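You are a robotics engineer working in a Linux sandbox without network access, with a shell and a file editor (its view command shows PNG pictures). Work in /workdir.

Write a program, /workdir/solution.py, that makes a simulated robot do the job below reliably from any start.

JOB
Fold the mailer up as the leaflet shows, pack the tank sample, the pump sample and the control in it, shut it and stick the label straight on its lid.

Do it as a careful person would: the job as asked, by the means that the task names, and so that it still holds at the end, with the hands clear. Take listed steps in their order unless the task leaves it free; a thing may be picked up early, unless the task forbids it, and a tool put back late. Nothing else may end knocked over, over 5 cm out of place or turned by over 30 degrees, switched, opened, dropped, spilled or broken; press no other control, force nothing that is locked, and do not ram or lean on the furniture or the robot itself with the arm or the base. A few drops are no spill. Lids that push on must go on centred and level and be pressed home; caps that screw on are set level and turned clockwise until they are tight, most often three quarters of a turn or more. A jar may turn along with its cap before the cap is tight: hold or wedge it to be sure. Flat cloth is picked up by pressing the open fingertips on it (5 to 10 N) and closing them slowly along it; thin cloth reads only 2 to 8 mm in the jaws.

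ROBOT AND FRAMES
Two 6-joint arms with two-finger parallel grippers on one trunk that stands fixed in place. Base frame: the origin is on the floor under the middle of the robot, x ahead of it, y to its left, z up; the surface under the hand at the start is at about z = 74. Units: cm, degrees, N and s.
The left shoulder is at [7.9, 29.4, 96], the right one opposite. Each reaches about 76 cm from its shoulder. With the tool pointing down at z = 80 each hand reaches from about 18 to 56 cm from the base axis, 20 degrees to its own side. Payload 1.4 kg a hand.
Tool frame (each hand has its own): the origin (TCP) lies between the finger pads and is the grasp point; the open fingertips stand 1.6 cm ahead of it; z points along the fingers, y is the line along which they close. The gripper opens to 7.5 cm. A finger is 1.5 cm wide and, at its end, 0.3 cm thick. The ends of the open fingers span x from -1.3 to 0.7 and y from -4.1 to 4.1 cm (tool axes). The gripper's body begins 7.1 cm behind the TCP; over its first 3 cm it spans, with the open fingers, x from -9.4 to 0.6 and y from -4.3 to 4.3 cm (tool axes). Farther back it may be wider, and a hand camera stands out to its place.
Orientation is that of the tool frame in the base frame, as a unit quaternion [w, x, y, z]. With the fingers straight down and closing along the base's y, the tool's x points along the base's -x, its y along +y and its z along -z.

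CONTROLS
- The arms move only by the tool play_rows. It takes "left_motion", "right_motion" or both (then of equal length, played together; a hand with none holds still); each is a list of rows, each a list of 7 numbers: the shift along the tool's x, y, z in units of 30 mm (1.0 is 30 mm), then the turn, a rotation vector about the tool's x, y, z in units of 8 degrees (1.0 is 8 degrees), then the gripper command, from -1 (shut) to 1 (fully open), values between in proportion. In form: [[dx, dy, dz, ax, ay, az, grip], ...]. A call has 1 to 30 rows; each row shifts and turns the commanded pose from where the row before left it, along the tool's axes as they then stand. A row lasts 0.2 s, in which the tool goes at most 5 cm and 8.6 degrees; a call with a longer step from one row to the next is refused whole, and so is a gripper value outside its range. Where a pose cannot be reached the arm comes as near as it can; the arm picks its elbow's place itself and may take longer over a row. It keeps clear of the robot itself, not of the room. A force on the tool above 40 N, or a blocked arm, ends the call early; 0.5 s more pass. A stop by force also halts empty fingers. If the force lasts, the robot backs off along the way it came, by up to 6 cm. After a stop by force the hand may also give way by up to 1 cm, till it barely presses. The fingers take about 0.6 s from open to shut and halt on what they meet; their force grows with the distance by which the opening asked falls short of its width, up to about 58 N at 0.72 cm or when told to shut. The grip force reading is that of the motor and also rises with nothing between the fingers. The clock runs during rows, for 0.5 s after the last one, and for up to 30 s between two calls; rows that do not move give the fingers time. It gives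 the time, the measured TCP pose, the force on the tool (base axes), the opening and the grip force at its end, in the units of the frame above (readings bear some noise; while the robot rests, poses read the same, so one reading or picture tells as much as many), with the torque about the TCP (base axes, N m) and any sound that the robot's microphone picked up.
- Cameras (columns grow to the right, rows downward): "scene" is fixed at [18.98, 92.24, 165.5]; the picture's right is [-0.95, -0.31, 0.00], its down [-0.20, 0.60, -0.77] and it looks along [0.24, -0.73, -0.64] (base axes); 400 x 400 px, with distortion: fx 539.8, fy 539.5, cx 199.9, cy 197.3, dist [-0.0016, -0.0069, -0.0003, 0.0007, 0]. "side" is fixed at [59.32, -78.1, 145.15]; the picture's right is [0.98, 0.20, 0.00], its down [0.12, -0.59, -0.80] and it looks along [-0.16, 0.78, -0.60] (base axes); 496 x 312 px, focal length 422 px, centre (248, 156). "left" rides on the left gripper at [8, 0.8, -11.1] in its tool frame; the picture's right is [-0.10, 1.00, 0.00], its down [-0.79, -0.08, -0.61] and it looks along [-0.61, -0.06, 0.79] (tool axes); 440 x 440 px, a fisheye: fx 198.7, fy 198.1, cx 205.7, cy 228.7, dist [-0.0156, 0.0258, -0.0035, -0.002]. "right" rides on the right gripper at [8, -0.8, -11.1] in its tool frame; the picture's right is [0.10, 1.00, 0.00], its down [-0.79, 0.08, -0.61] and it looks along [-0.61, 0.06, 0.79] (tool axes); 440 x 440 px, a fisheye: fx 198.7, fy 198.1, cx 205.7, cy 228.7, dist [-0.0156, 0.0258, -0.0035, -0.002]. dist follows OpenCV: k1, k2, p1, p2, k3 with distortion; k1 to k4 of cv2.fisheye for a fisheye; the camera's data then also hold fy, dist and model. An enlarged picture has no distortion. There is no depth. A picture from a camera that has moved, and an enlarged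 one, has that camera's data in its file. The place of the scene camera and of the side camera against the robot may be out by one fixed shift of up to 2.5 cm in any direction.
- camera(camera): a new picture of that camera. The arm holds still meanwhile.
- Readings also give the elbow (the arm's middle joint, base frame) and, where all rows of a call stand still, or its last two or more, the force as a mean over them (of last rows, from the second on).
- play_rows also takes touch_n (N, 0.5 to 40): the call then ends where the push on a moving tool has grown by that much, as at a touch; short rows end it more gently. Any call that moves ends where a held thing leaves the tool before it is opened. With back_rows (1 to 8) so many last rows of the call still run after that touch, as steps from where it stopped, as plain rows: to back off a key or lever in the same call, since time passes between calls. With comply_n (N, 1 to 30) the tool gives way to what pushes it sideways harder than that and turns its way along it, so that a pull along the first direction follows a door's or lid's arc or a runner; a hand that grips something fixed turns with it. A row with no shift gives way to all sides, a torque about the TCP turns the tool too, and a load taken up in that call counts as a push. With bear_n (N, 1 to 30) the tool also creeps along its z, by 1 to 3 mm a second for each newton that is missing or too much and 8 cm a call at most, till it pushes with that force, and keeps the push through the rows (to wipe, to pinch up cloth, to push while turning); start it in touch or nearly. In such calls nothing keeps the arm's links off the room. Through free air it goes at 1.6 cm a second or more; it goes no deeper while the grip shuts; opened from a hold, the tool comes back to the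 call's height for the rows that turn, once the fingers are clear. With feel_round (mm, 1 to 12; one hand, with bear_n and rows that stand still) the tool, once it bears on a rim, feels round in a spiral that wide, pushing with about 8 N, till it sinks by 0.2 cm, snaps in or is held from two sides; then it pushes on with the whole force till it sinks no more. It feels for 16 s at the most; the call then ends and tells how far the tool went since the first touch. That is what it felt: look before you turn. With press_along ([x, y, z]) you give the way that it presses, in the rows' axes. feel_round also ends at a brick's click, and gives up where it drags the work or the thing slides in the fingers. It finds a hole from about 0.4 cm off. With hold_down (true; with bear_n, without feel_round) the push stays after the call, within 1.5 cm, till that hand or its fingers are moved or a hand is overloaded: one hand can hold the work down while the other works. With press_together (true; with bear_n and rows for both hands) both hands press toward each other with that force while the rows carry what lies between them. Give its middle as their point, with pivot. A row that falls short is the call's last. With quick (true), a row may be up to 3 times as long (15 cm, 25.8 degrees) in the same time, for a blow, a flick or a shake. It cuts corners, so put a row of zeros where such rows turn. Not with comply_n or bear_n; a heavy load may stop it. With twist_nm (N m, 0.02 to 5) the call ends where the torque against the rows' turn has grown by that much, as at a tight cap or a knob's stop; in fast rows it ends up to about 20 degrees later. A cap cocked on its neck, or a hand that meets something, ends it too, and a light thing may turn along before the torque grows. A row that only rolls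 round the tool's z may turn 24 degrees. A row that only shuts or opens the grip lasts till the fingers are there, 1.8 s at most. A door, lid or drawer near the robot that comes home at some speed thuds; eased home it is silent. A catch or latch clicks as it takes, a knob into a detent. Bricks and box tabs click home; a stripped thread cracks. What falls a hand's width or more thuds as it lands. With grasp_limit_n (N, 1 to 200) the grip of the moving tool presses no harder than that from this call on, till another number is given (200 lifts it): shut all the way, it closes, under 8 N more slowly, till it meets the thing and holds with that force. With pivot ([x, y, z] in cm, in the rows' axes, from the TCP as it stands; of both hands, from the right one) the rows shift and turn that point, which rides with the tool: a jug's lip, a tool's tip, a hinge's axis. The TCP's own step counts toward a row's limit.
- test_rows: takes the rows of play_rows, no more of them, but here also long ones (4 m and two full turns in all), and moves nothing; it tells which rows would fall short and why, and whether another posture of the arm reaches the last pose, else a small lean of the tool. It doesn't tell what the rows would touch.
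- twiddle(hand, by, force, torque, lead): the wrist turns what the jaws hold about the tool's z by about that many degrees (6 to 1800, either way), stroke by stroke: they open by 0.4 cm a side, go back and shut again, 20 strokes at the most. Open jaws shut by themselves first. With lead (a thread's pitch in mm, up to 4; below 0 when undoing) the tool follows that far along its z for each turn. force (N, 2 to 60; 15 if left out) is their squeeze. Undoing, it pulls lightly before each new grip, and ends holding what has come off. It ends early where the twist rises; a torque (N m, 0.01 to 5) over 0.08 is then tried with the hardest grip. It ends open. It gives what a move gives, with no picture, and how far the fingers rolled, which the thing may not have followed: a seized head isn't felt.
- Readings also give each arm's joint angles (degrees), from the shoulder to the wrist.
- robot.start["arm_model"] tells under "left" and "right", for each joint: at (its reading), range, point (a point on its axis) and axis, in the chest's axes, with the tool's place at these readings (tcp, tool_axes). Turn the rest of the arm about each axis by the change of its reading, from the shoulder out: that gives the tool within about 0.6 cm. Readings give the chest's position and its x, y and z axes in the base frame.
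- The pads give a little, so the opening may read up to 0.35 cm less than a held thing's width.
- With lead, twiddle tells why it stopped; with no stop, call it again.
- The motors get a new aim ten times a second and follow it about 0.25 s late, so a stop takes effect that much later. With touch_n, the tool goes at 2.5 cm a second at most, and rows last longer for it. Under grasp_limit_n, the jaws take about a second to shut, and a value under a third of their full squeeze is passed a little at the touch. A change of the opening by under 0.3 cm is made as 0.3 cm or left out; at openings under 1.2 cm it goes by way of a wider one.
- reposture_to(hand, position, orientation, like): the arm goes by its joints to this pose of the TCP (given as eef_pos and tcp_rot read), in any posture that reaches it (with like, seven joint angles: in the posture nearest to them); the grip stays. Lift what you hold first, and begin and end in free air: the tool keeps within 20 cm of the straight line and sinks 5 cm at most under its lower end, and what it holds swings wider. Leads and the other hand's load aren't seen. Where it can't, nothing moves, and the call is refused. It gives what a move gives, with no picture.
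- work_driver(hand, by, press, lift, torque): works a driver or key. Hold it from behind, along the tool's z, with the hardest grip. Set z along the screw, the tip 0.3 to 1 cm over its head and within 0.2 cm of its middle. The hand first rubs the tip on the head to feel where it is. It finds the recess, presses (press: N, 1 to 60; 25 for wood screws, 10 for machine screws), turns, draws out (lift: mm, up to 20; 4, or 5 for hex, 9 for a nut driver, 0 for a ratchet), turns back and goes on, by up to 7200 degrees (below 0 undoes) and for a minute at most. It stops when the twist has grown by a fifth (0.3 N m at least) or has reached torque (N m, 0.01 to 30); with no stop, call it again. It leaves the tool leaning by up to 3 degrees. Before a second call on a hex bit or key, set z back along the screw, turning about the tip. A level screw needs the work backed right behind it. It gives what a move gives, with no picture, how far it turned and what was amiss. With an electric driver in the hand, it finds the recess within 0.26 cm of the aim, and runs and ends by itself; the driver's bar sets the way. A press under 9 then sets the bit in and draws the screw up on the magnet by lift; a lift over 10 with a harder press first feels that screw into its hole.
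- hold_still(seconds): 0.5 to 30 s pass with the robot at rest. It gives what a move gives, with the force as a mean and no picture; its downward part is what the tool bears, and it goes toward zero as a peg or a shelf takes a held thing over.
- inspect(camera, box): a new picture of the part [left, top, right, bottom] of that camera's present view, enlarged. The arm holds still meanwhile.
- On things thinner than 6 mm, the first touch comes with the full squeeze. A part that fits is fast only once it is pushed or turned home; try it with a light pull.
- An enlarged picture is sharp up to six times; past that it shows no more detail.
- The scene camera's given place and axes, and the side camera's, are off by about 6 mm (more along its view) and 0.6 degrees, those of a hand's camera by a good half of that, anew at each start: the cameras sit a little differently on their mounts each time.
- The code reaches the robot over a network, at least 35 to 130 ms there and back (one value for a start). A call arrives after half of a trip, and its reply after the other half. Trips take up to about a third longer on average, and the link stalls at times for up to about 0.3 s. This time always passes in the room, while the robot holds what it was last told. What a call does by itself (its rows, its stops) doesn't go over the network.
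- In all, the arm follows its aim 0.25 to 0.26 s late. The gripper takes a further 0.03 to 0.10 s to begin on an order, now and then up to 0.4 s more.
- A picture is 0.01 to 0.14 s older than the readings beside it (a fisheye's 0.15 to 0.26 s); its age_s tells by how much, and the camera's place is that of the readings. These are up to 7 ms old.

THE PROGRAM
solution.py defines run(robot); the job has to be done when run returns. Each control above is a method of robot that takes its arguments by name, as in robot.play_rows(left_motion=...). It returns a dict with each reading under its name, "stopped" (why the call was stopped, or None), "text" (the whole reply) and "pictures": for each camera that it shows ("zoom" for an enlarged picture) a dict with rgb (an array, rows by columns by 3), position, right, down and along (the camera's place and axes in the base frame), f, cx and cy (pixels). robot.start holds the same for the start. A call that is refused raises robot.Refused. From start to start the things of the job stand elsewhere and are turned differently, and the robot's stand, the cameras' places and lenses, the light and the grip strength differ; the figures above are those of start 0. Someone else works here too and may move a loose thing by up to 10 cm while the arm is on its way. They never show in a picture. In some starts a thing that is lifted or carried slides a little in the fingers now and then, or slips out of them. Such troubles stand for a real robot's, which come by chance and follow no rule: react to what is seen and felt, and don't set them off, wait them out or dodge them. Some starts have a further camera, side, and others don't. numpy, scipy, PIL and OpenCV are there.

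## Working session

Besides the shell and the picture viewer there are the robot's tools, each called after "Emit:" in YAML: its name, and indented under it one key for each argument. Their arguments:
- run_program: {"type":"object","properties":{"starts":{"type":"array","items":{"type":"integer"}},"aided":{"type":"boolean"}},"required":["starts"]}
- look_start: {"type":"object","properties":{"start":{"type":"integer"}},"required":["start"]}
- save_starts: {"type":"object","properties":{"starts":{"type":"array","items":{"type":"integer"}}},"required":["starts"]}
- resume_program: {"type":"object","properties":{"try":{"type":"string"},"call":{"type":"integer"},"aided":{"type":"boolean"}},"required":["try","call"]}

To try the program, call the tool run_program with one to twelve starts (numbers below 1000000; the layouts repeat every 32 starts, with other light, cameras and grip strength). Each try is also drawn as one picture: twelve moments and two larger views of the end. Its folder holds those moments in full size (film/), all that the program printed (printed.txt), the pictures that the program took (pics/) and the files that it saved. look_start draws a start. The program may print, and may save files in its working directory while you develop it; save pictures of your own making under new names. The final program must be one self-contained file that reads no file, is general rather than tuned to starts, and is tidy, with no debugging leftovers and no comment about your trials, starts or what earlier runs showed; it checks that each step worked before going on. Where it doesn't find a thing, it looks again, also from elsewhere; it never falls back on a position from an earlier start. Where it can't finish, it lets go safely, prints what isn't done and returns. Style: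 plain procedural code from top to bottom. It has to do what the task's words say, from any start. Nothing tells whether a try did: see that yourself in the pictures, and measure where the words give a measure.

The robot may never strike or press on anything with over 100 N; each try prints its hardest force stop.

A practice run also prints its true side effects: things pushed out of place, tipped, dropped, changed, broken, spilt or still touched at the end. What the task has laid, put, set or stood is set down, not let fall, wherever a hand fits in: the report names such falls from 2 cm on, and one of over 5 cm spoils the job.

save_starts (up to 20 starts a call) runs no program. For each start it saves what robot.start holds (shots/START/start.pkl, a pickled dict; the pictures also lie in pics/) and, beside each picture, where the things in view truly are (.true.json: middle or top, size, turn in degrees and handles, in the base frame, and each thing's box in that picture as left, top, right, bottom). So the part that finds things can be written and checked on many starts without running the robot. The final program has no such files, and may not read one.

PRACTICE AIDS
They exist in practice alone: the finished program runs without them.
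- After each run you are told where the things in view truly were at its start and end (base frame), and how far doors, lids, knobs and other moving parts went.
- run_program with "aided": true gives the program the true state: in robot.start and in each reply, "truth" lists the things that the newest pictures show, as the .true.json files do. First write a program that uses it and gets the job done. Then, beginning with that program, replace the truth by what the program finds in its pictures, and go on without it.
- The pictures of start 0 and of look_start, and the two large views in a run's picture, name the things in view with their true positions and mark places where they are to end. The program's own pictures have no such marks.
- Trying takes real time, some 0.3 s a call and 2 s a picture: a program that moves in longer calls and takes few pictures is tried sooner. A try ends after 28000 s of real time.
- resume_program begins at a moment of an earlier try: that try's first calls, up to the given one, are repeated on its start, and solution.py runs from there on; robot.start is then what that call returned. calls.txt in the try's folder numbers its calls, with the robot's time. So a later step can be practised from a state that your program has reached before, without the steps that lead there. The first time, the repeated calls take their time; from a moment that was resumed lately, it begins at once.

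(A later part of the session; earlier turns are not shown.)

```bash
cd /workdir; cat src/e_fold.py
```

```text
# ---------------------------------------------------------------- holding the mailer

def leaning(hand, outward, forward=0.0, camera=(0, -1, 0)):
    """Tool axes with the hand leaning out to its own side and the fingers pointing toward the lid by so many degrees."""
    return tool(way(-ACROSS[hand] * tan(outward), tan(forward), -1), way(*camera))


def upright_tool(hand, outward, forward=0.0):
    """Tool axes with the jaws closing from front to back and the camera on the hand's own side."""
    return leaning(hand, outward, forward, (ACROSS[hand], 0, 0))


def side_tool(hand, lean, tilt=21.0, base=None):
    """Tool axes with the jaws closing across the mailer, the hand leaning out to its own side and toward the front."""
    axes = frame_of(K['pose'])[1] if base is None else base[1]
    return axes @ tool((-ACROSS[hand] * sin(lean) * cos(tilt), sin(tilt), -cos(lean) * cos(tilt)), (0, -1, 0))


def backed(stop, by, opening=None):
    """A stop drawn back along the fingers."""
    return stop[0] - by * stop[1][:, 2], stop[1], stop[2] if opening is None else opening


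def aloft(pose, height, roll):
    """The base's frame when it is lifted and rolled left side up."""
    origin, axes = frame_of(pose)
    return origin + height * UP, axes @ spin((0, 1, 0), roll)


def wall_grip(fold, base=None):
    """The stop at which the right hand holds the front wall from above."""
    origin, axes = panel_frame('front', {'front': fold}, base)
    return origin + axes @ vec(5, -8.75, 0), axes @ tool((-sin(20), cos(20), 0), (1, 0, 0)), 0


def back_grip(fold, base=None):
    """The stop at which the left hand has the back wall's corner between its fingers, from the side."""
    origin, axes = panel_frame('back', {'back': fold}, base)
    return origin + axes @ vec(-7.7, 10, 0), axes @ tool((cos(28), -sin(28), 0), (0, -1, 0)), 0


def side_grip(hand, base=None):
    """The stop at which a hand holds its finished side wall from above."""
    return tip_at(on_panel('base', 8.47 * ACROSS[hand], 0, 1.35, base=base), side_tool(hand, 0, 25, base), 0)


def note_grip(hand):
    """Keep where the holding hand is in the mailer's frame. Under a push the arm gives a little more than it reads."""
    (origin, axes), (p, R) = frame_of(K['pose']), where(hand)
    K['holder'], K['grip'] = hand, (axes.T @ (p - 0.06 * K['push'][hand][:3] - origin), axes.T @ R)


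def carrying(base):
    """The stop at which the holding hand has the mailer's base at a frame."""
    origin, axes = base
    return origin + axes @ K['grip'][0], axes @ K['grip'][1], 0


def take(hand, stop, opening, run_up):
    """Come in along the fingers and shut them on card."""
    travel(hand, backed(stop, run_up, opening))
    follow(hand, [backed(stop, 1, opening)], speed=2)
    settle(hand)
    follow(hand, [backed(stop, 0, opening), stop], rest=3)
    need(width(hand) > 0.08, f'the {hand} hand shut on nothing')


def let_go(hand):
    shift(hand, 0, push=0)
    set_jaws(hand, np.clip(width(hand) + 1.2, 3, OPEN), grasp_limit_n=200)
    shift(hand, -8 * K['goal'][hand][1][:, 2])
    if K['holder'] == hand:
        K['holder'] = None


def hold_mailer(hand):
    """Let a hand hold the mailer down: by the side wall on its side if that is finished, else by the back wall."""
    if K['holder'] != hand:
        finished = K['folds'].get(hand + ' outer', 0) > 80
        refit(hand, back=3 if finished else 9)
        take(hand, side_grip(hand) if finished else back_grip(K['folds']['back']), 3.5, 7)
        if not finished:
            follow(hand, [back_grip(88)])
            K['folds']['back'] = 88
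        shift(hand, 0, push=-10 * UP)
        if K['holder']:
            let_go(OTHER[hand])
        note_grip(hand)


def check_hold(others=(), **doubts):
    refit(OTHER[K['holder']], others=others, **doubts)
    note_grip(K['holder'])


def slide(pose):
    """Slide the mailer to a pose by the wall that is held."""
    hand = K['holder']
    if np.linalg.norm((pose - K['pose']) / (1.5, 1.5, 5)) > 1:
        follow(hand, [carrying(aloft(K['pose'], 0.3, 0))], push=0)
        follow(hand, [carrying(aloft(pose, 0.3, 0))], speed=2, turning=5, carrying=True)
        follow(hand, [carrying(frame_of(pose))], push=-10 * UP, rest=1)
        K['pose'] = pose
        check_hold()


def near_site(site, tolerance=1.0):
    return np.linalg.norm((K['pose'] - site) / (2.2, 3, 7)) < tolerance


def put_back(site):
    """Slide the open box back to a site if it has got away from there."""
    if not near_site(site):
        make_room(K['rooms']['lid'], mailer_balls(frame_of((K['pose'] + site) / 2)))
        hold_mailer('left')
        slide(site)
        let_go('left')
        refit('left', back=3)


# ---------------------------------------------------------------- front and back wall

# Rows for which a crease is kept folded so that it takes its set, and the share of the angle that then stays.
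DWELL, SET = 24, 0.585


def pry_stops(start):
    """Stops at which the rear fingertip pins the base, and the front one comes down, takes the wall's edge and lifts it."""
    inset = min(2.0, 7.1 - 5.72 * cos(start))
    pin = place(3.5, inset - 5.15, CARD)

    def stop(rock, opening):
        return tip_at(pin, tool(way(0, -sin(rock - 2.3), -cos(rock - 2.3)), way(1, 0, 0)), opening, -1)

    edges = [vec(inset + 5.72 * cos(fold), 5.72 * sin(fold)) for fold in np.linspace(start, start + (24 if start < 4 else 46), 7)]
    rocks = [np.degrees(np.arctan2(edge[1], edge[0]) - np.arctan2(edges[0][1], edges[0][0])) for edge in edges]
    return [stop(0, OPEN)] + [stop(rock, edge @ vec(cos(rock), sin(rock))) for rock, edge in zip(rocks, edges)]


def pry_front_wall(force):
    """One fingertip pins the base, the other one takes the wall's edge and lifts it by rocking the hand."""
    hand, start = 'right', max(0, K['folds'].get('front', 0.0))
    (p, R, _), *rocking = pry_stops(start)
    travel(hand, (p + 5 * UP, R, OPEN), (p + 1.5 * UP, R, OPEN))
    move(hand, p + 0.7 * UP, speed=0.4)
    settle(hand)
    K['contact'][hand] = vec(0, -1.5 if start < 4 else -3.5, 1.6)
    follow(hand, [(p, R, OPEN)] * 2, speed=0.4, push=-16 * UP)
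    follow(hand, [backed(rocking[0], 0, 0)], grasp_limit_n=12, rest=1)
    K['contact'][hand] = vec(0, -3.3, 1.6)
    K['folds']['front'] = np.interp(start, (0, 5, 18, 26, 45), (6, 16, 30, 50, 62))
    follow(hand, [backed(stop, 0, 0) for stop in rocking[1:]], push=-force * UP, turning=4)
    p, R = where(hand)
    pin = p + R @ vec(0, -width(hand) / 2, 1.6)
    follow(hand, [tip_at(pin + 0.4 * UP, R, opening, -1) for opening in np.linspace(width(hand), OPEN, 4)[1:]]
           + [tip_at(pin + 9 * UP, rocking[0][1], OPEN, -1)], push=0, rest=1, grasp_limit_n=200)
    K['contact'][hand] = vec(0, 0, 1.6)


# The blank on its way from tipped up to set down: shift toward the lid, turn, height, roll, front wall, back wall.
TIPPED, NEARLY, DOWN = (-3, 31, 6.6, 26, 68, 0), (-1, 10, 2.6, 10, 75, 50), (0, 0, 0, 0, 75, 80)


def tipping(site, shift_, yaw, height, roll, front, back):
    """The base's frame, the folds and the stops of both hands at a moment of raising the walls."""
    base = aloft(beside(site, 0, shift_, yaw), height, roll)
    return base, {'front': front, 'back': back}, {'right': wall_grip(front, base), 'left': back_grip(back, base)}


def tip_and_fork(site):
    """Tip the blank up by its front wall, take the back wall from the side and fold it well over. That hand keeps its hold."""
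    fold = K['folds']['front'] + 8
    (p, R, _), up = wall_grip(fold), panel_frame('front', {'front': fold})[1] @ vec(0, -1, 0)
    travel('right', (p + 4.5 * up, R, 3.5))
    move('right', p + 0.5 * up, speed=1.5)
    settle('right')
    follow('right', [(p, R, 3.5), (p, R, 0)], rest=2)
    need(width('right') > 0.08, 'the right hand missed the front wall')
    stops = [tipping(site, *TIPPED[:2], height, roll, *TIPPED[4:])[2] for height, roll in ((0.5, 0), (2, 2), (4.3, 12), TIPPED[2:4])]
    K['way_down'] = [stop['right'] for stop in stops[::-1]]
    follow('right', [wall_grip(TIPPED[4])] + K['way_down'][::-1], speed=1.5, turning=4, rest=1, carrying=True)
    K['pose'] = beside(site, 0, *TIPPED[:2])
    settle('right')
    shift('right', 0)
    fork = stops[-1]['left']
    p, R, _ = backed(fork, 8.5)
    travel('left', (p + 6 * UP, R, 5), (p, R, 5))
    follow('left', [backed(fork, 0, 5)], speed=2)
    set_jaws('left', 0)
    need(width('left') > 0.08, 'the left hand missed the back wall')
    stops = [tipping(site, *moment)[2] for moment in lerp(TIPPED, NEARLY, 4) + lerp(NEARLY, DOWN, 3)]
    play({hand: [stop[hand] for stop in stops] for hand in HANDS}, speed=2, turning=6, rest=1)
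    K.update(pose=site, way_down=[])
    p, R, _ = backed(stops[-1]['right'], 6)
    follow('right', [backed(stops[-1]['right'], 0, 3)] * 2 + [(p, R, 3), (p + way(14, 0, 5), R, 3)])
    follow('left', [back_grip(fold) for fold in (95, 115, 130)], push=5 * way(0, -0.5, -1), turning=6, rest=DWELL)
    follow('left', [back_grip(fold) for fold in (115, 100, 88)], push=-8 * UP, turning=6)
    K['folds'].update(front=K['folds']['front'] + 3, back=88)
    note_grip('left')


# Points on the lower part of a finger, from its pad outward, in the tool frame.
FINGER_END = np.array([(x, y, 1.6 - up) for up in np.arange(0, 4.1, 0.25) for x, y in (
    (0.65, 0), (-0.55 - 0.86 * up, 0), (0.65, 0.2 + 0.186 * up + 0.24 * max(up - 2.85, 0)), (-0.55 - 0.86 * up, 0.2 + 0.07 * up))])


def touching(name, x, y, R, folds, fingers=(1, -1)):
    """Where the fingertips are when the given fingers, with their tips over a point of a panel, just touch its outside."""
    origin, axes = panel_frame(name, folds)
    tip = origin + axes @ vec(x, y, 0)
    points = (tip + np.vstack([FINGER_END * (1, f, 1) - (0, 0, 1.6) for f in fingers]) @ R.T - origin) @ axes
    outline = np.float32(PANELS[name][3])
    depth = max(z for u, v, z in points if cv2.pointPolygonTest(outline, (u, v), False) >= 0)
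    return tip - (depth + CARD / 2) * axes[:, 2]


def sweep(hand, name, stop_at, fold, end, most, rest=0):
    """Push a flap round its crease, no faster than the soft arm follows, while the holding hand takes up the push."""
    other, outward = OTHER[hand], PANELS[name][2]
    crease = panel_frame(name)[1] @ vec(outward[1], -outward[0], 0)
    for _ in range(int((end - fold) / 10) + 4):
        behind = 15 * lag(hand)[:3] @ panel_frame(name, {name: fold})[1][:, 2]
        if fold == end and behind < 5:
            break
        ahead = min(np.clip(24 - behind, 5, 18), end - fold)
        fold = min(fold + ahead + 1e-6, end)
        stop, push = stop_at(fold), needed_push(hand, most * np.interp(fold, (70, 110), (0.4, 1)))
        push[:3] = spin(crease, ahead) @ push[:3]
        level, arm = push[:3] * (1, 1, 0), (stop[0] - K['goal'][other][0]) / 100
        brace = np.r_[K['push'][other][2] * UP - 0.5 * level, -0.5 * cross(arm, level)[2] * UP]
        play({hand: [stop], other: [(*K['goal'][other], None)]}, push={hand: push, other: brace}, speed=0.8)
    if rest:
        shift(hand, 0, rest=rest)
    K['folds'][name] = SET * end


def ease_off(hand, stops, speed=1.0):
    """Let a flap come back slowly along stops."""
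    other = OTHER[hand]
    play({hand: stops, other: [(*K['goal'][other], None)] * len(stops)}, push={hand: 0, other: K['push'][other][2] * UP}, speed=speed)


def front_wall_stop(fold):
    R = upright_tool('right', 15, np.interp(fold, (90, 150), (24, 12)))
    return tip_at(touching('front', 2, -10, R, {'front': fold}), R)


def crease_front_wall(force):
    """Press the front wall down toward the base with the shut fingers, so that it will stand upright by itself."""
    start = K['folds']['front'] - 15
    travel('right', backed(front_wall_stop(start), 5), front_wall_stop(start), speed=3)
    sweep('right', 'front', front_wall_stop, start, 158, force, DWELL)
    ease_off('right', [front_wall_stop(fold) for fold in (140, 120, 100, 90, 80, 70)])
    follow('right', [backed(front_wall_stop(70), 7)], rest=1)


# ---------------------------------------------------------------- ears and side walls

def back_ear_stop(hand, fold):
    name, R = hand + ' back ear', side_tool(hand, 45, np.interp(fold, (30, 140), (6, 39)))
    return tip_at(touching(name, ACROSS[hand] * 12.1, 7.4, R, {name: fold, 'back': 88}), R)


def front_ear_stop(hand, fold, backing):
    """The rear finger is low on the ear, so that the wall stays up. Past 50 degrees the other one goes in front of the wall."""
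    name, R = hand + ' front ear', upright_tool(hand, np.interp(fold, (0, 30, 90, 140), (36, 45, 45, 31)), np.interp(fold, (50, 100), (20, 0)))
    rear = 1 if R[:, 1] @ way(0, 1, 0) > 0 else -1
    tip = touching(name, ACROSS[hand] * np.interp(fold, (20, 80, 140), (12.4, 11.2, 11.7)), -6.8, R, {name: fold, 'front': 87}, (rear,))
    return tip_at(tip, R, max(SHUT, (tip - place(0, -backing, 0)) @ way(0, 1, 0) * np.interp(fold, (75, 100), (0, 1))), rear)


def fold_back_ear(hand):
    """Sweep the ear round with the shut fingers till it lies near its wall, and hold it there a moment."""
    start = K['folds'].get(hand + ' back ear', 0) - 25
    stop = back_ear_stop(hand, start)
    travel(hand, backed(stop, 5), stop, speed=3)
    sweep(hand, hand + ' back ear', lambda fold: back_ear_stop(hand, fold), start, 148, 8, DWELL)
    ease_off(hand, [back_ear_stop(hand, fold) for fold in (135, 115, 95, 78, 62)])
    follow(hand, [backed(back_ear_stop(hand, 62), 7)], rest=1)


def ear_grip(fold, opening):
    """The stop at which the right hand has its front ear between the fingers, from above."""
    origin, axes = panel_frame('right front ear', {'right front ear': fold, 'front': 86})
    return tip_at(origin + axes @ vec(11.8, -8.1, 0), axes @ tool((0, 1, 0), (1, 0, 0)), opening)


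def break_front_ear():
    """A crease is stiff till it has been folded once, too stiff for the loose wall to stand a push. So take the ear and bend it."""
    start = K['folds'].get('right front ear', 0)
    take('right', ear_grip(start, 0), 3.5, 5)
    follow('right', [ear_grip(fold, 0) for fold in np.linspace(start, 50, 5)[1:]], turning=6, rest=6)
    follow('right', [ear_grip(38, 0), ear_grip(26, 0), ear_grip(26, 3), ear_grip(26, 3), backed(ear_grip(26, 3), 5)], speed=2)
    K['folds']['right front ear'] = 26


def fold_front_ear(hand):
    """Sweep the ear round with one finger and pinch it toward its wall, which that stands upright."""
    if hand == 'right' and K['folds'].get('right front ear', 0) < 20:
        break_front_ear()
    start, inward = min(K['folds'].get(hand + ' front ear', 0) - 35, 20), way(-ACROSS[hand], 0, 0)
    stop = front_ear_stop(hand, start, 7)
    travel(hand, backed(stop, 5), stop, speed=3)
    follow(hand, [front_ear_stop(hand, fold, 7) for fold in np.linspace(start, 50, 5)[1:]], speed=1, push=inward + way(0, 0.5, 0))
    follow(hand, [front_ear_stop(hand, fold, 7) for fold in (62, 75, 88, 100)], speed=1, push=2 * inward, rest=1)
    follow(hand, [front_ear_stop(hand, *step) for step in lerp((100, 7), (146, 5.2), 4)], speed=0.7, rest=DWELL, push=1.5 * inward)
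    follow(hand, [front_ear_stop(hand, *step) for step in lerp((146, 5.2), (110, 5.2), 2) + lerp((110, 5.2), (100, 7), 3)], speed=0.4, push=0)
    p, R, wide = front_ear_stop(hand, 100, 7)
    away = backed((p - 2 * inward, R, wide), 8)
    follow(hand, [(p - 2 * inward, R, wide), away, (away[0] - 3 * inward + way(0, 6, 0), R, wide)], rest=1)
    K['folds'][hand + ' front ear'] = SET * 146


def lifted(hand, part):
    """The base's frame when it is so far on the way up, with the hand's side higher."""
    return aloft(K['pose'], 8 * part, -10 * part * ACROSS[hand])


def side_stop(hand, lift, outer, over, a, b, lean=None, opening=None, spare=0.0):
    """The stop at which the fingertips lie on the inner and the outer side wall, a and b from the strip between them."""
    side, base = ACROSS[hand], lifted(hand, lift)
    folds = {hand + ' outer': outer, hand + ' top': over / 2, hand + ' inner': over / 2}
    upper = on_panel(hand + ' inner', side * (15.24 + a), 0, -CARD / 2 - spare, folds, base)
    chord = (upper - on_panel(hand + ' outer', side * (14.6 - b), 0, -CARD / 2, folds, base)) @ base[1]
    lean = np.degrees(np.arctan2(chord[2], -side * chord[0])) if lean is None else lean
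    R = side_tool(hand, lean, np.interp(over, (20, 110), (21, 33)), base)
    finger = 1 if R[:, 1] @ base[1] @ vec(-side * cos(lean), 0, sin(lean)) > 0 else -1
    return tip_at(upper, R, np.linalg.norm(chord) if opening is None else opening, finger)


# Moments of raising a side wall, as values for side_stop.
OUTSIDE, UNDER, TOUCH = (1, 0, 0, 8, 0, 60, 5, 3.0), (1, 0, 0, 3.6, 0, 60, 5, 3.0), (0.7, 10, 6, 3.8, 0, 58, 5, 0.2)
HALF, LEVEL = (0.3, 42, 12, 4, 0, 55, 5, 0.2), (0, 65, 12, 4, 0, 53, 5, 0.2)


def raise_side(hand):
    """Lift the mailer, get the upper finger under the side's flat strip and set the mailer down, so that the strip folds up."""
    other = OTHER[hand]
    p, R, _ = side_stop(hand, *OUTSIDE)
    travel(hand, (p + 5 * UP, R, 5))
    K['way_down'] = [carrying(frame_of(K['pose']))]
    follow(other, [carrying(aloft(K['pose'], 1.5, 0)), carrying(lifted(hand, 1))], push=0, turning=3, speed=1.5, rest=1, carrying=True)
    follow(hand, [(p, R, 5), side_stop(hand, *UNDER)], speed=2)
    steps = lerp(UNDER, TOUCH, 2) + lerp(TOUCH, HALF, 3) + lerp(HALF, LEVEL, 2)
    play({hand: [side_stop(hand, *step) for step in steps], other: [carrying(lifted(hand, step[0])) for step in steps]}, speed=1.2)
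    shift(other, 0, push=-10 * UP)
    K['way_down'] = []
    K['folds'].update({hand + ' outer': 65, hand + ' top': 6, hand + ' inner': 6})


def rolling_stop(hand, outer, over):
    return side_stop(hand, 0, outer, over, 4, 0, np.interp(over, (10, 50, 90), (55, 52, 45)), np.interp(over, (10, 25), (5, 5.4)), 0.15)


def roll_over(hand):
    """Stand the side wall up and turn its inner half over with the upper finger, whose pad presses the strip between them flat."""
    side, outer, over = ACROSS[hand], K['folds'][hand + ' outer'], max(10, K['folds'][hand + ' top'] + K['folds'][hand + ' inner'])
    follow(hand, [rolling_stop(hand, *step) for step in lerp((outer, over), (88, min(over, 90)), 2)], speed=1.2, push=2 * way(-side, 0, 0))
    overs = [each for each in (23, 37, 50, 50, 63, 77) if each > over] + [90, 90]
    follow(hand, [rolling_stop(hand, 90, each) for each in overs], speed=1, push=[4 * way(-side * cos(each), 0, -sin(each)) for each in overs])
    edge = side_stop(hand, 0, 90, 115, 1.8, 4)
    follow(hand, [side_stop(hand, 0, 90, 100, 3, 2.5), edge, edge], speed=1, turning=4, push=[-4 * UP, -4 * UP, -17 * UP], rest=12)
    overs = (122, 130, 138, 146, 155, 155, 163, 171)
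    follow(hand, [edge] + [side_stop(hand, 0, 90, each, 4, 3.8) for each in overs] + [wall_squeeze(hand, -7)], speed=1, turning=4,
           push=[-4 * UP] + [-(3 + 3 * sin(each)) * UP for each in (*overs, 180)], rest=1)
    K['folds'].update({hand + ' ' + part: 90 for part in ('outer', 'top', 'inner', 'front ear', 'back ear')})


def wall_squeeze(hand, lean, opening=1.1):
    """The stop at which the fingers are astride the double wall."""
    return side_stop(hand, 0, 90, 180, 4, 3.8, lean, opening)


def seat_tab(hand):
    """Squeeze the double wall and roll the hand inward, which draws the inner half down with its tab into the slot."""
    set_jaws(hand, 0, grasp_limit_n=30, rest=4)
    if hand == 'left':
        let_go('right')
        park('right')
    follow(hand, [wall_squeeze(hand, lean, 0) for lean in (-12, -22, -22, -22, -12)], push=-10 * UP, turning=3)
    follow(hand, [wall_squeeze(hand, -4, 0)], push=0, turning=3)
    let_go(hand)
```

```bash
cd /workdir; cat src/f_lid.py src/g_jars.py src/h_label.py
```

```text
# ---------------------------------------------------------------- shutting

LID_TILT = 30


def lid_grips(hand, opening):
    """Stops that bring the fingers in from the side, over the flat tuck flap and down onto the lid."""
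    origin, axes = panel_frame('lid')
    R = axes @ tool((-ACROSS[hand] * sin(30), -cos(30), 0), (ACROSS[hand], 0, 0))
    return [tip_at(origin + axes @ vec(x * ACROSS[hand], y, 0), R, opening) for x, y in ((15, 22), (11, 22), (4, 21.6), (-0.5, 19.2))]


def hold_lid(hand):
    stops = lid_grips(hand, 4.5)
    travel(hand, *stops[:2], speed=3)
    follow(hand, stops[2:], speed=1.5, rest=1)
    settle(hand)
    follow(hand, [stops[-1], backed(stops[-1], 0, 0)], rest=3)
    need(width(hand) > 0.08, f'the {hand} hand missed the lid')
    shift(hand, 0, push=-7 * UP)


def leave_lid(hand):
    shift(hand, 0, push=0)
    follow(hand, lid_grips(hand, 4.5)[::-1], speed=2)


def wing_stop(hand, fold):
    name, R = hand + ' wing', side_tool(hand, 60, np.interp(fold, (30, 140), (0, 32)))
    return tip_at(touching(name, ACROSS[hand] * 11.3, 16.9, R, {name: fold}), R)


def crease_wing(hand):
    """Sweep the lid's wing round with the shut fingers, so far that it will stand square by itself."""
    start = K['folds'].get(hand + ' wing', 0) - 25
    travel(hand, backed(wing_stop(hand, start), 6), wing_stop(hand, start), speed=3)
    sweep(hand, hand + ' wing', lambda fold: wing_stop(hand, fold), start, 155, 7, DWELL)
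    ease_off(hand, [wing_stop(hand, fold) for fold in (140, 120, 100, 85, 68)])
    follow(hand, [backed(wing_stop(hand, 68), 7)], rest=1)


def astride(name, x, y, R, folds, spare=0.0):
    """The stop at which the front fingertip lies on a flap of the lid, and the rear one behind the lid with room to spare."""
    origin, axes = panel_frame('lid', folds)
    front = 1 if R[:, 1] @ axes[:, 2] > 0 else -1
    tip = touching(name, x, y, R, folds, (front,))
    opening = (axes[:, 2] @ (tip - origin) + CARD / 2) / (axes[:, 2] @ R[:, 1] * front)
    return tip_at(tip, R, max(SHUT, opening + spare), front)


def wing_pinch(hand, fold, lid=None):
    name, side, lid = hand + ' wing', ACROSS[hand], K['folds'].get('lid', 0) if lid is None else lid
    R = panel_frame('lid', {'lid': lid})[1] @ tool((-side * cos(22), -sin(22), np.interp(fold, (0, 60, 145, 174), (0.12, 0, 0, 0.08))), (0, -1, 0))
    return astride(name, side * np.interp(fold, (60, 120), (11.2, 10.4)), np.interp(fold, (60, 120), (15.0, 14.3)), R, {name: fold, 'lid': lid},
                   np.interp(fold, (0, 60, 110, 145), (0, 1.8, 1.8, 0)))


def take_wing(hand):
    """Sweep a wing round with the front finger and pinch it onto the lid, which gives this hand a hold of the lid."""
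    other, start = OTHER[hand], K['folds'].get(hand + ' wing', 0) - 25
    travel(hand, backed(wing_pinch(hand, start), 7), wing_pinch(hand, start), speed=3)
    sweep(hand, hand + ' wing', lambda fold: wing_pinch(hand, fold), start, 112, 7)
    play({hand: [wing_pinch(hand, fold) for fold in (128, 145, 160)], other: [(*K['goal'][other], None)] * 3}, speed=0.5,
         push={hand: way(-2 * ACROSS[hand], 0, 0), other: -5 * UP}, rest=1)
    follow(hand, [backed(wing_pinch(hand, 174), 0, 0)], push=0, speed=0.5, rest=3)
    need(width(hand) > 0.35, f'the {hand} hand missed the wing')
    shift(hand, 0, push=-5 * UP)
    K['folds'][hand + ' wing'] = 174


def tuck_grip(hand, fold, opening, out=0.0):
    origin, axes = panel_frame('tuck', {'tuck': fold})
    R = axes @ tool((-ACROSS[hand] * sin(30), -cos(30), 0), (ACROSS[hand], 0, 0))
    return tip_at(origin + axes @ vec(0, 22.3 + out, 0), R, opening)


def break_tuck(hand):
    """Take the tuck flap alone and bend it forward, which softens its crease."""
    shift(hand, 0, push=0)
    set_jaws(hand, 2)
    follow(hand, [tuck_grip(hand, 0, 2), tuck_grip(hand, 0, 0)], rest=2)
    follow(hand, [tuck_grip(hand, fold, 0) for fold in (15, 30, 45, 60)], turning=5, rest=12)
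    follow(hand, [tuck_grip(hand, 45, 0), tuck_grip(hand, 33, 0), tuck_grip(hand, 33, 3), tuck_grip(hand, 33, 3), tuck_grip(hand, 33, 3, 6)], speed=2)
    K['folds']['tuck'] = 30


def tilt_lid(hand):
    follow(hand, [backed(wing_pinch(hand, 174, lid), 0, 0) for lid in (10, 20, LID_TILT)], push=-5 * UP, turning=4, rest=1)
    K['folds']['lid'] = LID_TILT


def ridge_stop(hand, lid, tuck, spare=0.0):
    return astride('tuck', 0, 24.7, upright_tool(hand, 28, lid - LID_TILT), {'lid': lid, 'tuck': tuck}, spare)


def take_ridge(hand):
    """With the lid tilted by the other hand, sweep the tuck flap over with the front finger and stay astride of it."""
    def stop(tuck):
        return ridge_stop(hand, K['folds']['lid'], tuck, np.interp(tuck, (-20, 20, 90, 118), (0, 2.5, 2, 0)))

    start = K['folds']['tuck'] - 25
    p, R, wide = stop(start)
    travel(hand, (p + 6 * UP, R, wide), (p, R, wide), speed=3)
    sweep(hand, 'tuck', stop, start, 118, 9)
    K['folds']['tuck'] = 110


def free_wing(hand):
    play({each: [(*K['goal'][each], None)] for each in HANDS}, push={hand: -3 * UP, OTHER[hand]: -4 * UP}, rest=1)
    follow(hand, [wing_pinch(hand, fold) for fold in (160, 145, 128, 112, 96, 80)], push=0, speed=0.6)
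    follow(hand, [backed(wing_pinch(hand, 80), 8)], rest=1)
    K['folds'][hand + ' wing'] = 92


def behind_stops(hand):
    R = side_tool(hand, 52, -5)
    return [tip_at(place(x * ACROSS[hand], y, z), R) for x, y, z in ((12, 9, 7), (2, 7.6, 1.5), (1, 6.4, 0.7), (1, 6.0, 0.2))]


def stand_behind(hand):
    """Set the shut fingers on the table behind the mailer, as a stop for it."""
    stops = behind_stops(hand)
    travel(hand, *stops[:2], speed=3)
    follow(hand, stops[2:3], speed=0.8)
    settle(hand)
    follow(hand, stops[3:], speed=0.4)
    shift(hand, 0, push=-16 * UP)


def tuck_in(hand, tuck=130):
    """Bring the lid down with the tuck flap held in, let the flap go behind the front wall and press the lid home."""
    other, pose = OTHER[hand], K['pose']
    shift(hand, 0, push=-2.5 * UP)
    for lid in (31, 38, 45, 52, 59, 65, 70):
        back = way(0, np.interp(lid, (30, 55), (0, 2.5)), 0)
        K['pose'] = beside(pose, 0, max(0, -lag(other)[:3] @ way(0, 1, 0)))
        play({hand: [ridge_stop(hand, lid, tuck)], other: [(*K['goal'][other], None)]}, speed=0.6, turning=4,
             push={hand: back - 2.5 * UP, other: -1.5 * back - 14 * UP})
    p, R, wide = ridge_stop(hand, 70, tuck)
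    rear = 1 if R[:, 1] @ way(0, 1, 0) > 0 else -1
    origin, axes = panel_frame('lid', {'lid': 70})
    along = (p + R @ vec(0, rear * wide / 2, 1.6) - origin) @ axes[:, 1]

    def press(lid, forward, opening):
        R = upright_tool(hand, 28, forward)
        return tip_at(touching('lid', 0, along, R, {'lid': lid}, (rear,)), R, opening, rear)

    play({hand: [press(71, 36, wide + 0.6), press(73, 25, wide + 1.4), press(76, 12, 6.5)], other: [(*K['goal'][other], None)] * 3},
         speed=0.4, turning=3, rest=1, push={hand: -4 * UP, other: -12 * UP})
    follow(hand, [press(lid, 12, 6.5) for lid in (83, 90)], speed=0.6, push=-10 * UP, rest=DWELL)
    shift(hand, 0, push=0)
    shift(hand, 3 * UP, speed=0.6)
    shift(hand, way(0, -3, 10))
    shift(other, way(0, 0.5, 0.5), push=0)
    shift(other, way(2 * ACROSS[other], 2.5, 1))
    shift(other, way(10 * ACROSS[other], 0, 10), rest=1)
    K['folds'].update({'lid': 90, 'tuck': 90, 'left wing': 90, 'right wing': 90})


# ---------------------------------------------------------------- jars

# The TCP's height over a held jar's foot, the jars' places across the mailer, and how the hand may lean.
JAR_GRIP, SEATS, LEANS = 2.9, dict(zip(JARS, (4.3, 0.1, -4.1))), (28, 35, 42, 48)


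def jar_tool(azimuth, lean):
    return spin(UP, azimuth) @ tool((tan(lean), tan(4), -1), (-1, 0, 0))


def jar_stop(spot, azimuth, lean, foot=0.0, opening=0):
    return vec(*spot[:2], TABLE + foot + JAR_GRIP), jar_tool(azimuth, lean), opening


def jar_approach(spot, others, leans):
    """The best way for the left hand to stand at a jar: its merit, azimuth and lean."""
    blocks, best = [jar_block(other) for other in others] + mailer_blocks() + [TRUNK], (-np.inf, 0, 0)
    for lean in leans:
        for azimuth in sorted(range(-110, 111, 20), key=abs):
            stop = jar_stop(spot, azimuth, lean, 0, 5.6)
            merit = min(16, 12 * min(gap(hand_balls(*backed(stop, by)), blocks) for by in (0, 4)) + 2) - 0.3 * (lean - 28)
            if merit > best[0]:
                best = max(best, (min(merit, slack('left', *stop[:2]), slack('left', *backed(stop, 7)[:2])), azimuth, lean))
    return best


def search_jar(name):
    """Look for a jar all over the table, from further places if need be."""
    K['jars'].pop(name, None)
    views = [overview('left')] + fixed_views()
    spot = find_jar(views, name)
    if spot is None:
        park('left')
        spot = find_jar(views + fixed_views() + [look('left')], name)
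    need(spot is not None, f'the {name} is not in view')
    K['jars'][name] = spot


def pick_jar(name, leans=LEANS):
    """Take a jar from the table, after a last look from close by. Returns the hand's azimuth and lean."""
    for _ in range(4):
        spot = K['jars'][name]
        merit, azimuth, lean = jar_approach(spot, [other for key, other in K['jars'].items() if key != name], leans)
        need(merit > -3, f'the {name} stands where the left hand cannot take it')
        travel('left', backed(jar_stop(spot, azimuth, lean, 0, OPEN), 7), rest=1)
        seen = find_jar([look('left')], name, spot, 13)
        if seen is None:
            search_jar(name)
            continue
        K['jars'][name] = seen
        if np.linalg.norm(seen - spot) < 1.5:
            settle('left')
            stop = jar_stop(seen, azimuth, lean)
            follow('left', [backed(stop, 5, 5.6), backed(stop, 0, 5.6)], speed=1.5)
            set_jaws('left', 0, rest=4, grasp_limit_n=25)
            if 2.9 < width('left') < 4:
                K['load'] = name
                del K['jars'][name]
                return azimuth, lean
            set_jaws('left', 5.6, grasp_limit_n=200)
            follow('left', [backed(stop, 7, OPEN)])
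    raise Trouble(f'the {name} could not be taken')


def carry_jar(spots, azimuths, lean):
    """Carry the held jar through spots, as low as the other jars allow, with the hand turned as given at each."""
    line = np.vstack([np.linspace(a, b, 20) for a, b in zip(spots, spots[1:])])
    height = 4.8 if any(np.linalg.norm(line - other, axis=1).min() < 7.5 for other in K['jars'].values()) else 2.0
    steps = np.column_stack([spots, azimuths])
    stops = [jar_stop(step[:2], step[2], lean, height) for a, b in zip(steps, steps[1:]) for step in np.linspace(a, b, 3)]
    K['way_down'] = [stops[0], jar_stop(spots[0], azimuths[0], lean)]
    follow('left', stops[:1], speed=1.2, carrying=True)
    follow('left', stops[1:], speed=2.5, turning=7, carrying=True)
    K['way_down'] = stops[::-1] + K['way_down'][1:]
    need(width('left') > 2.9, f"the {K['load']} slipped out")


def set_jar_down(stop, opening):
    p, R, _ = stop
    move('left', p + 0.8 * UP, R, speed=1.2, carrying=True)
    if fell_behind('left'):
        move('left', p + 0.8 * UP, R, speed=1.2, carrying=True)
    settle('left')
    move('left', p, speed=0.4, push=-2 * UP, rest=1)
    set_jaws('left', opening, grasp_limit_n=200, push=0)
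    K.update(load=None, way_down=[])
    follow('left', [backed(stop, 4, opening), (p - 4 * R[:, 2] + 6 * UP, R, opening)], speed=2, rest=1)


def bare_table(views):
    """A map (as of table_map) of how far each place is from anything that does not look like the table."""
    votes = 0
    for view in map(uncovered, views):
        seen = table_map(view, view['open']) > 0.9
        colour = np.log(np.stack([table_map(view, channel) for channel in cv2.split(cv2.GaussianBlur(view['rgb'], (0, 0), 1).astype(np.float32))], 2) + 8)
        x, y = np.mgrid[0:100:0.5, -60:70:0.5]
        sure = seen & (np.abs(x - 50) < 12) & (y > 0) & (y < 35) & (colour[..., 2] - colour[..., 0] < 0.25)
        if sure.sum() > 200:
            tint = colour - colour.mean(2, keepdims=True)
            rough = cv2.morphologyEx(colour.mean(2), cv2.MORPH_GRADIENT, np.ones((3, 3)))
            plain = (np.abs(tint - np.median(tint[sure], 0)).max(2) < 0.1) & (rough < 0.2)
            votes = votes + seen * np.where(plain, 1.0, -1.0)
    return cv2.distanceTransform(np.uint8(cv2.medianBlur(np.uint8(votes > 0), 3)), cv2.DIST_L2, 3) / 2


def shift_jar(name, now, later):
    """Set a jar at a handy place out of the way of some balls, if it can be also of those to come later."""
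    others, lying, spots = [other for key, other in K['jars'].items() if key != name], mailer_balls(), []
    for spot in np.mgrid[24:70:2.0, 6:50:2.0].reshape(2, -1).T:
        block, room = [jar_block(spot)], K['bare'][int(2 * spot[0]), int(2 * spot[1] + 120)]
        if room > 3 and min([np.linalg.norm(spot - other) for other in others] + [9]) > 5.5 and min(gap(now, block), gap(lying, block)) > 1.3:
            spots.append((8 * min(gap(later, block), 2.5) + 2 * min(room, 5) - 0.1 * np.linalg.norm(spot - (50, 22)), tuple(spot)))
    ways = ((vec(*spot), jar_approach(spot, others, LEANS[:2])) for _, spot in sorted(spots, reverse=True)[:40])
    spot = next((spot for spot, way_ in ways if way_[0] > 8), None)
    need(spot is not None, f'there is no free place for the {name}')
    azimuth, lean = pick_jar(name)
    turned = jar_approach(spot, others, (lean,))[1]
    carry_jar([where('left')[0][:2], spot], (azimuth, turned), lean)
    set_jar_down(jar_stop(spot, turned, lean), 5.6)
    K['jars'][name] = spot


def clear_jars(now, later):
    now, later = (balls[balls[:, 2] - balls[:, 3] < TABLE + JAR_HEIGHT + 1.5] for balls in (now, np.vstack([later, mailer_balls()])))
    for name in sorted(K['jars'], key=lambda name: -K['jars'][name][0]):
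        if gap(now, [jar_block(K['jars'][name])]) < 0.8:
            shift_jar(name, now, later)


def pack_jar(name):
    """Set a jar on its seat in the mailer. One that needs the hand to lean too far for that is first brought nearer."""
    if jar_approach(K['jars'][name], [other for key, other in K['jars'].items() if key != name], LEANS[:2])[0] < 3:
        lane = np.vstack([mailer_balls(), [(*place(-16, y, 3), 6) for y in (0, 5)]])
        shift_jar(name, lane, lane)
    azimuth, lean = pick_jar(name, LEANS[:2])
    x, y, _ = (where('left')[0] - place(0, 0, 0)) @ frame_of(K['pose'])[1]
    round_wing = [place(x, y, 0), place(min(x, -23), max(y, 0), 0), place(-23, -0.3, 0), place(-16.5, -0.3, 0)]
    carry_jar([spot[:2] for spot in round_wing], (azimuth, azimuth, K['pose'][2], K['pose'][2]), lean)
    refit(back=4)
    need(near_site(K['sites']['lid'], 1.6), 'the mailer has been moved')
    door, seat = place(-13.5, -0.3, 0), place(SEATS[name], 0, 0)
    follow('left', [jar_stop(door, K['pose'][2], lean, 7.2), jar_stop(seat, K['pose'][2], lean, 7.2)], speed=2.5, carrying=True)
    K['way_down'] = [jar_stop(seat, K['pose'][2], lean, CARD)]
    set_jar_down(K['way_down'][0], 4.4)
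    views = [look('left')] + fixed_views(place(0, 0, 3), 30)
    if find_jar(views, name, seat, 2.5, CARD) is not None:
        K['packed'].append(name)
    follow('left', [jar_stop(place(-22, -0.3, 0), K['pose'][2], lean, 9, OPEN)], rest=1)


# ---------------------------------------------------------------- the label

# Where the fingertips take the label, in its frame, and where its middle belongs on the shut mailer.
PINCH, LABEL_SEAT = vec(0, -2.5, 0), vec(1.8, 0.15, 5.95)


def label_stop(point, axes, pitch, grip, opening=0):
    """The stop at which the label's near end is at a point and its far end points down by so many degrees.

    The grip is the fingertips' place from that end, and the tool's axes, in the label's frame."""
    axes = axes @ spin((1, 0, 0), -pitch)
    return tip_at(point + axes @ grip[0], axes @ grip[1], opening)


def label_grip(skew, camera):
    return np.zeros(3), tool((-sin(skew), cos(skew), 0), (camera * cos(skew), camera * sin(skew), 0))


def peel_stop(pitch, grip, height=0.0, opening=0):
    origin, axes = frame_of(K['label'])
    return label_stop(origin + axes @ PINCH + (FEEDER_HEIGHT + height) * UP, axes, pitch, grip, opening)


def lay_stop(pitch, y, height, grip, opening=0):
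    """The stop with the label's near end so far from its seat's middle, and so high over the lid."""
    return label_stop(place(*(LABEL_SEAT + (0, y, height))), frame_of(K['pose'])[1], pitch, grip, opening)


def choose_label_grip():
    """The pitch and the grip at which the right hand reaches both the feeder and the lid best."""
    best = (-np.inf, None)
    for pitch in (40, 30, 50):
        for camera, skew in [(1, skew) for skew in (-10, 0, -20, 10, -30, 20)] + [(-1, skew) for skew in (30, 45, 15, 60)]:
            grip = label_grip(skew, camera)
            stops = [backed(peel_stop(pitch, grip), 5), peel_stop(pitch, grip), peel_stop(pitch, grip, 6), lay_stop(30, -2, 6, grip), lay_stop(22, -2.8, 1, grip)]
            merit = 14 - 0.1 * abs(skew + 5) - 0.15 * abs(pitch - 40)
            for stop in stops:
                merit = min(merit, slack('right', *stop[:2])) if merit > best[0] else merit
            best = max(best, (merit, (pitch, grip)), key=lambda option: option[0])
    need(best[0] > -2, 'the label is out of reach')
    return best[1]


def peel_label():
    """Take the label by the end that overhangs the feeder and lift it off."""
    for _ in range(3):
        pitch, grip = choose_label_grip()
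        expected = K['label']
        travel('right', backed(peel_stop(pitch, grip, 2, 3), 6), rest=1)
        K['label'] = find_label([look('right')] + fixed_views(vec(*expected[:2], TABLE + FEEDER_HEIGHT), 36), expected, 13)
        if K['label'] is None:
            K['label'] = expected
            raise Trouble('the label is not on its feeder')
        if np.linalg.norm((K['label'] - expected) / (1.5, 1.5, 8)) < 1:
            break
    follow('right', [backed(peel_stop(pitch, grip, 0.2, 3), by) for by in (4, 1)], speed=1)
    settle('right')
    follow('right', [peel_stop(pitch, grip, 0.2, 3)], speed=1, rest=1)
    follow('right', [peel_stop(pitch, grip, height) for height in (0.4, 0.7, 1.0, 1.2)], rest=2)
    follow('right', [peel_stop(pitch, grip, 4)], speed=0.5)
    follow('right', [peel_stop(pitch, grip, 8)], speed=1)
    K['load'] = 'label'
    return grip


def dab_stop(x, y, height=0.0, opening=SHUT):
    return tip_at(place(*(LABEL_SEAT + (x, y, 0.4 + height))), upright_tool('left', 40), opening)


def measure_label_grip(grip):
    """Look how the label lies in the fingers."""
    p, R = where('right')
    axes = R @ grip[1].T
    origin = p + R @ vec(0, 0, 1.6) - axes @ (grip[0] + PINCH)
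    views = [look('left')] + fixed_views(origin, 24)
    origin, axes, share = fit_label(views, origin, axes @ spin((1, 0, 0), -4), (0.6, 0.6, 0.25, 4, 2, 6))
    need(share > 0.35, 'the label is not in the right hand')
    normal = R[:, 1] * np.sign(R[:, 1] @ axes[:, 2])
    across = unit(axes[:, 0] - normal * (axes[:, 0] @ normal))
    flat = np.column_stack([across, cross(normal, across), normal])
    return (p + R @ vec(0, 0, 1.6) - origin - axes @ PINCH) @ flat * (1, 1, 0), flat.T @ R


def lay_label(grip):
    """Let the label's far edge touch the lid, roll the label down, pin it with the other hand and draw the fingers out."""
    refit('left', lid=3)
    y, height = 4 - 6.5 * cos(34), 6.5 * sin(34)
    travel('right', lay_stop(30, y, height + 6, grip), lay_stop(30, y, height + 2, grip), hanging=4, rest=1)
    travel('left', dab_stop(-6, 1, 8, OPEN), rest=1)
    grip = measure_label_grip(grip)
    follow('right', [lay_stop(30, y, height + 1, grip)], speed=0.6, rest=1)
    settle('right')
    follow('right', [lay_stop(30, y, height - 0.3, grip), lay_stop(25, -2.15, 1.9, grip), lay_stop(22, -2.45, 0.9, grip)], speed=0.4, rest=1)
    follow('left', [dab_stop(-4, 2.4, 5), dab_stop(0, 2.4, 3), dab_stop(0, 2.4)], speed=1.5)
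    shift('left', 0, push=-8 * UP, rest=3)
    follow('right', [lay_stop(22, -2.45, 1.2, grip, 1.5)], rest=3)
    follow('right', [lay_stop(22, -4.2, 1.2, grip, 1.5), lay_stop(22, -7, 1.5, grip, 1.5)], speed=0.45)
    follow('right', [lay_stop(22, -9, 7, grip, 1.5)], speed=2)
    K['load'] = None


def press_label():
    """Dab the label down all over with both fingertips."""
    shift('left', 0, push=0)
    shift('left', 1.5 * UP)
    for x, opening in ((0, 2.2), (-2.1, 2.2), (2.1, 2.2), (2.1, 6.2), (0, 6.2), (-2.1, 6.2)):
        follow('left', [dab_stop(x, 0, 1.5, opening)] * 2 + [dab_stop(x, 0, 0, opening)], speed=1.2, push=0)
        shift('left', 0, push=-10 * UP, rest=2)
        follow('left', [dab_stop(x, 0, 1.5, opening)], push=0)
    follow('left', [dab_stop(-3, 0, 8, OPEN)], rest=1)
```

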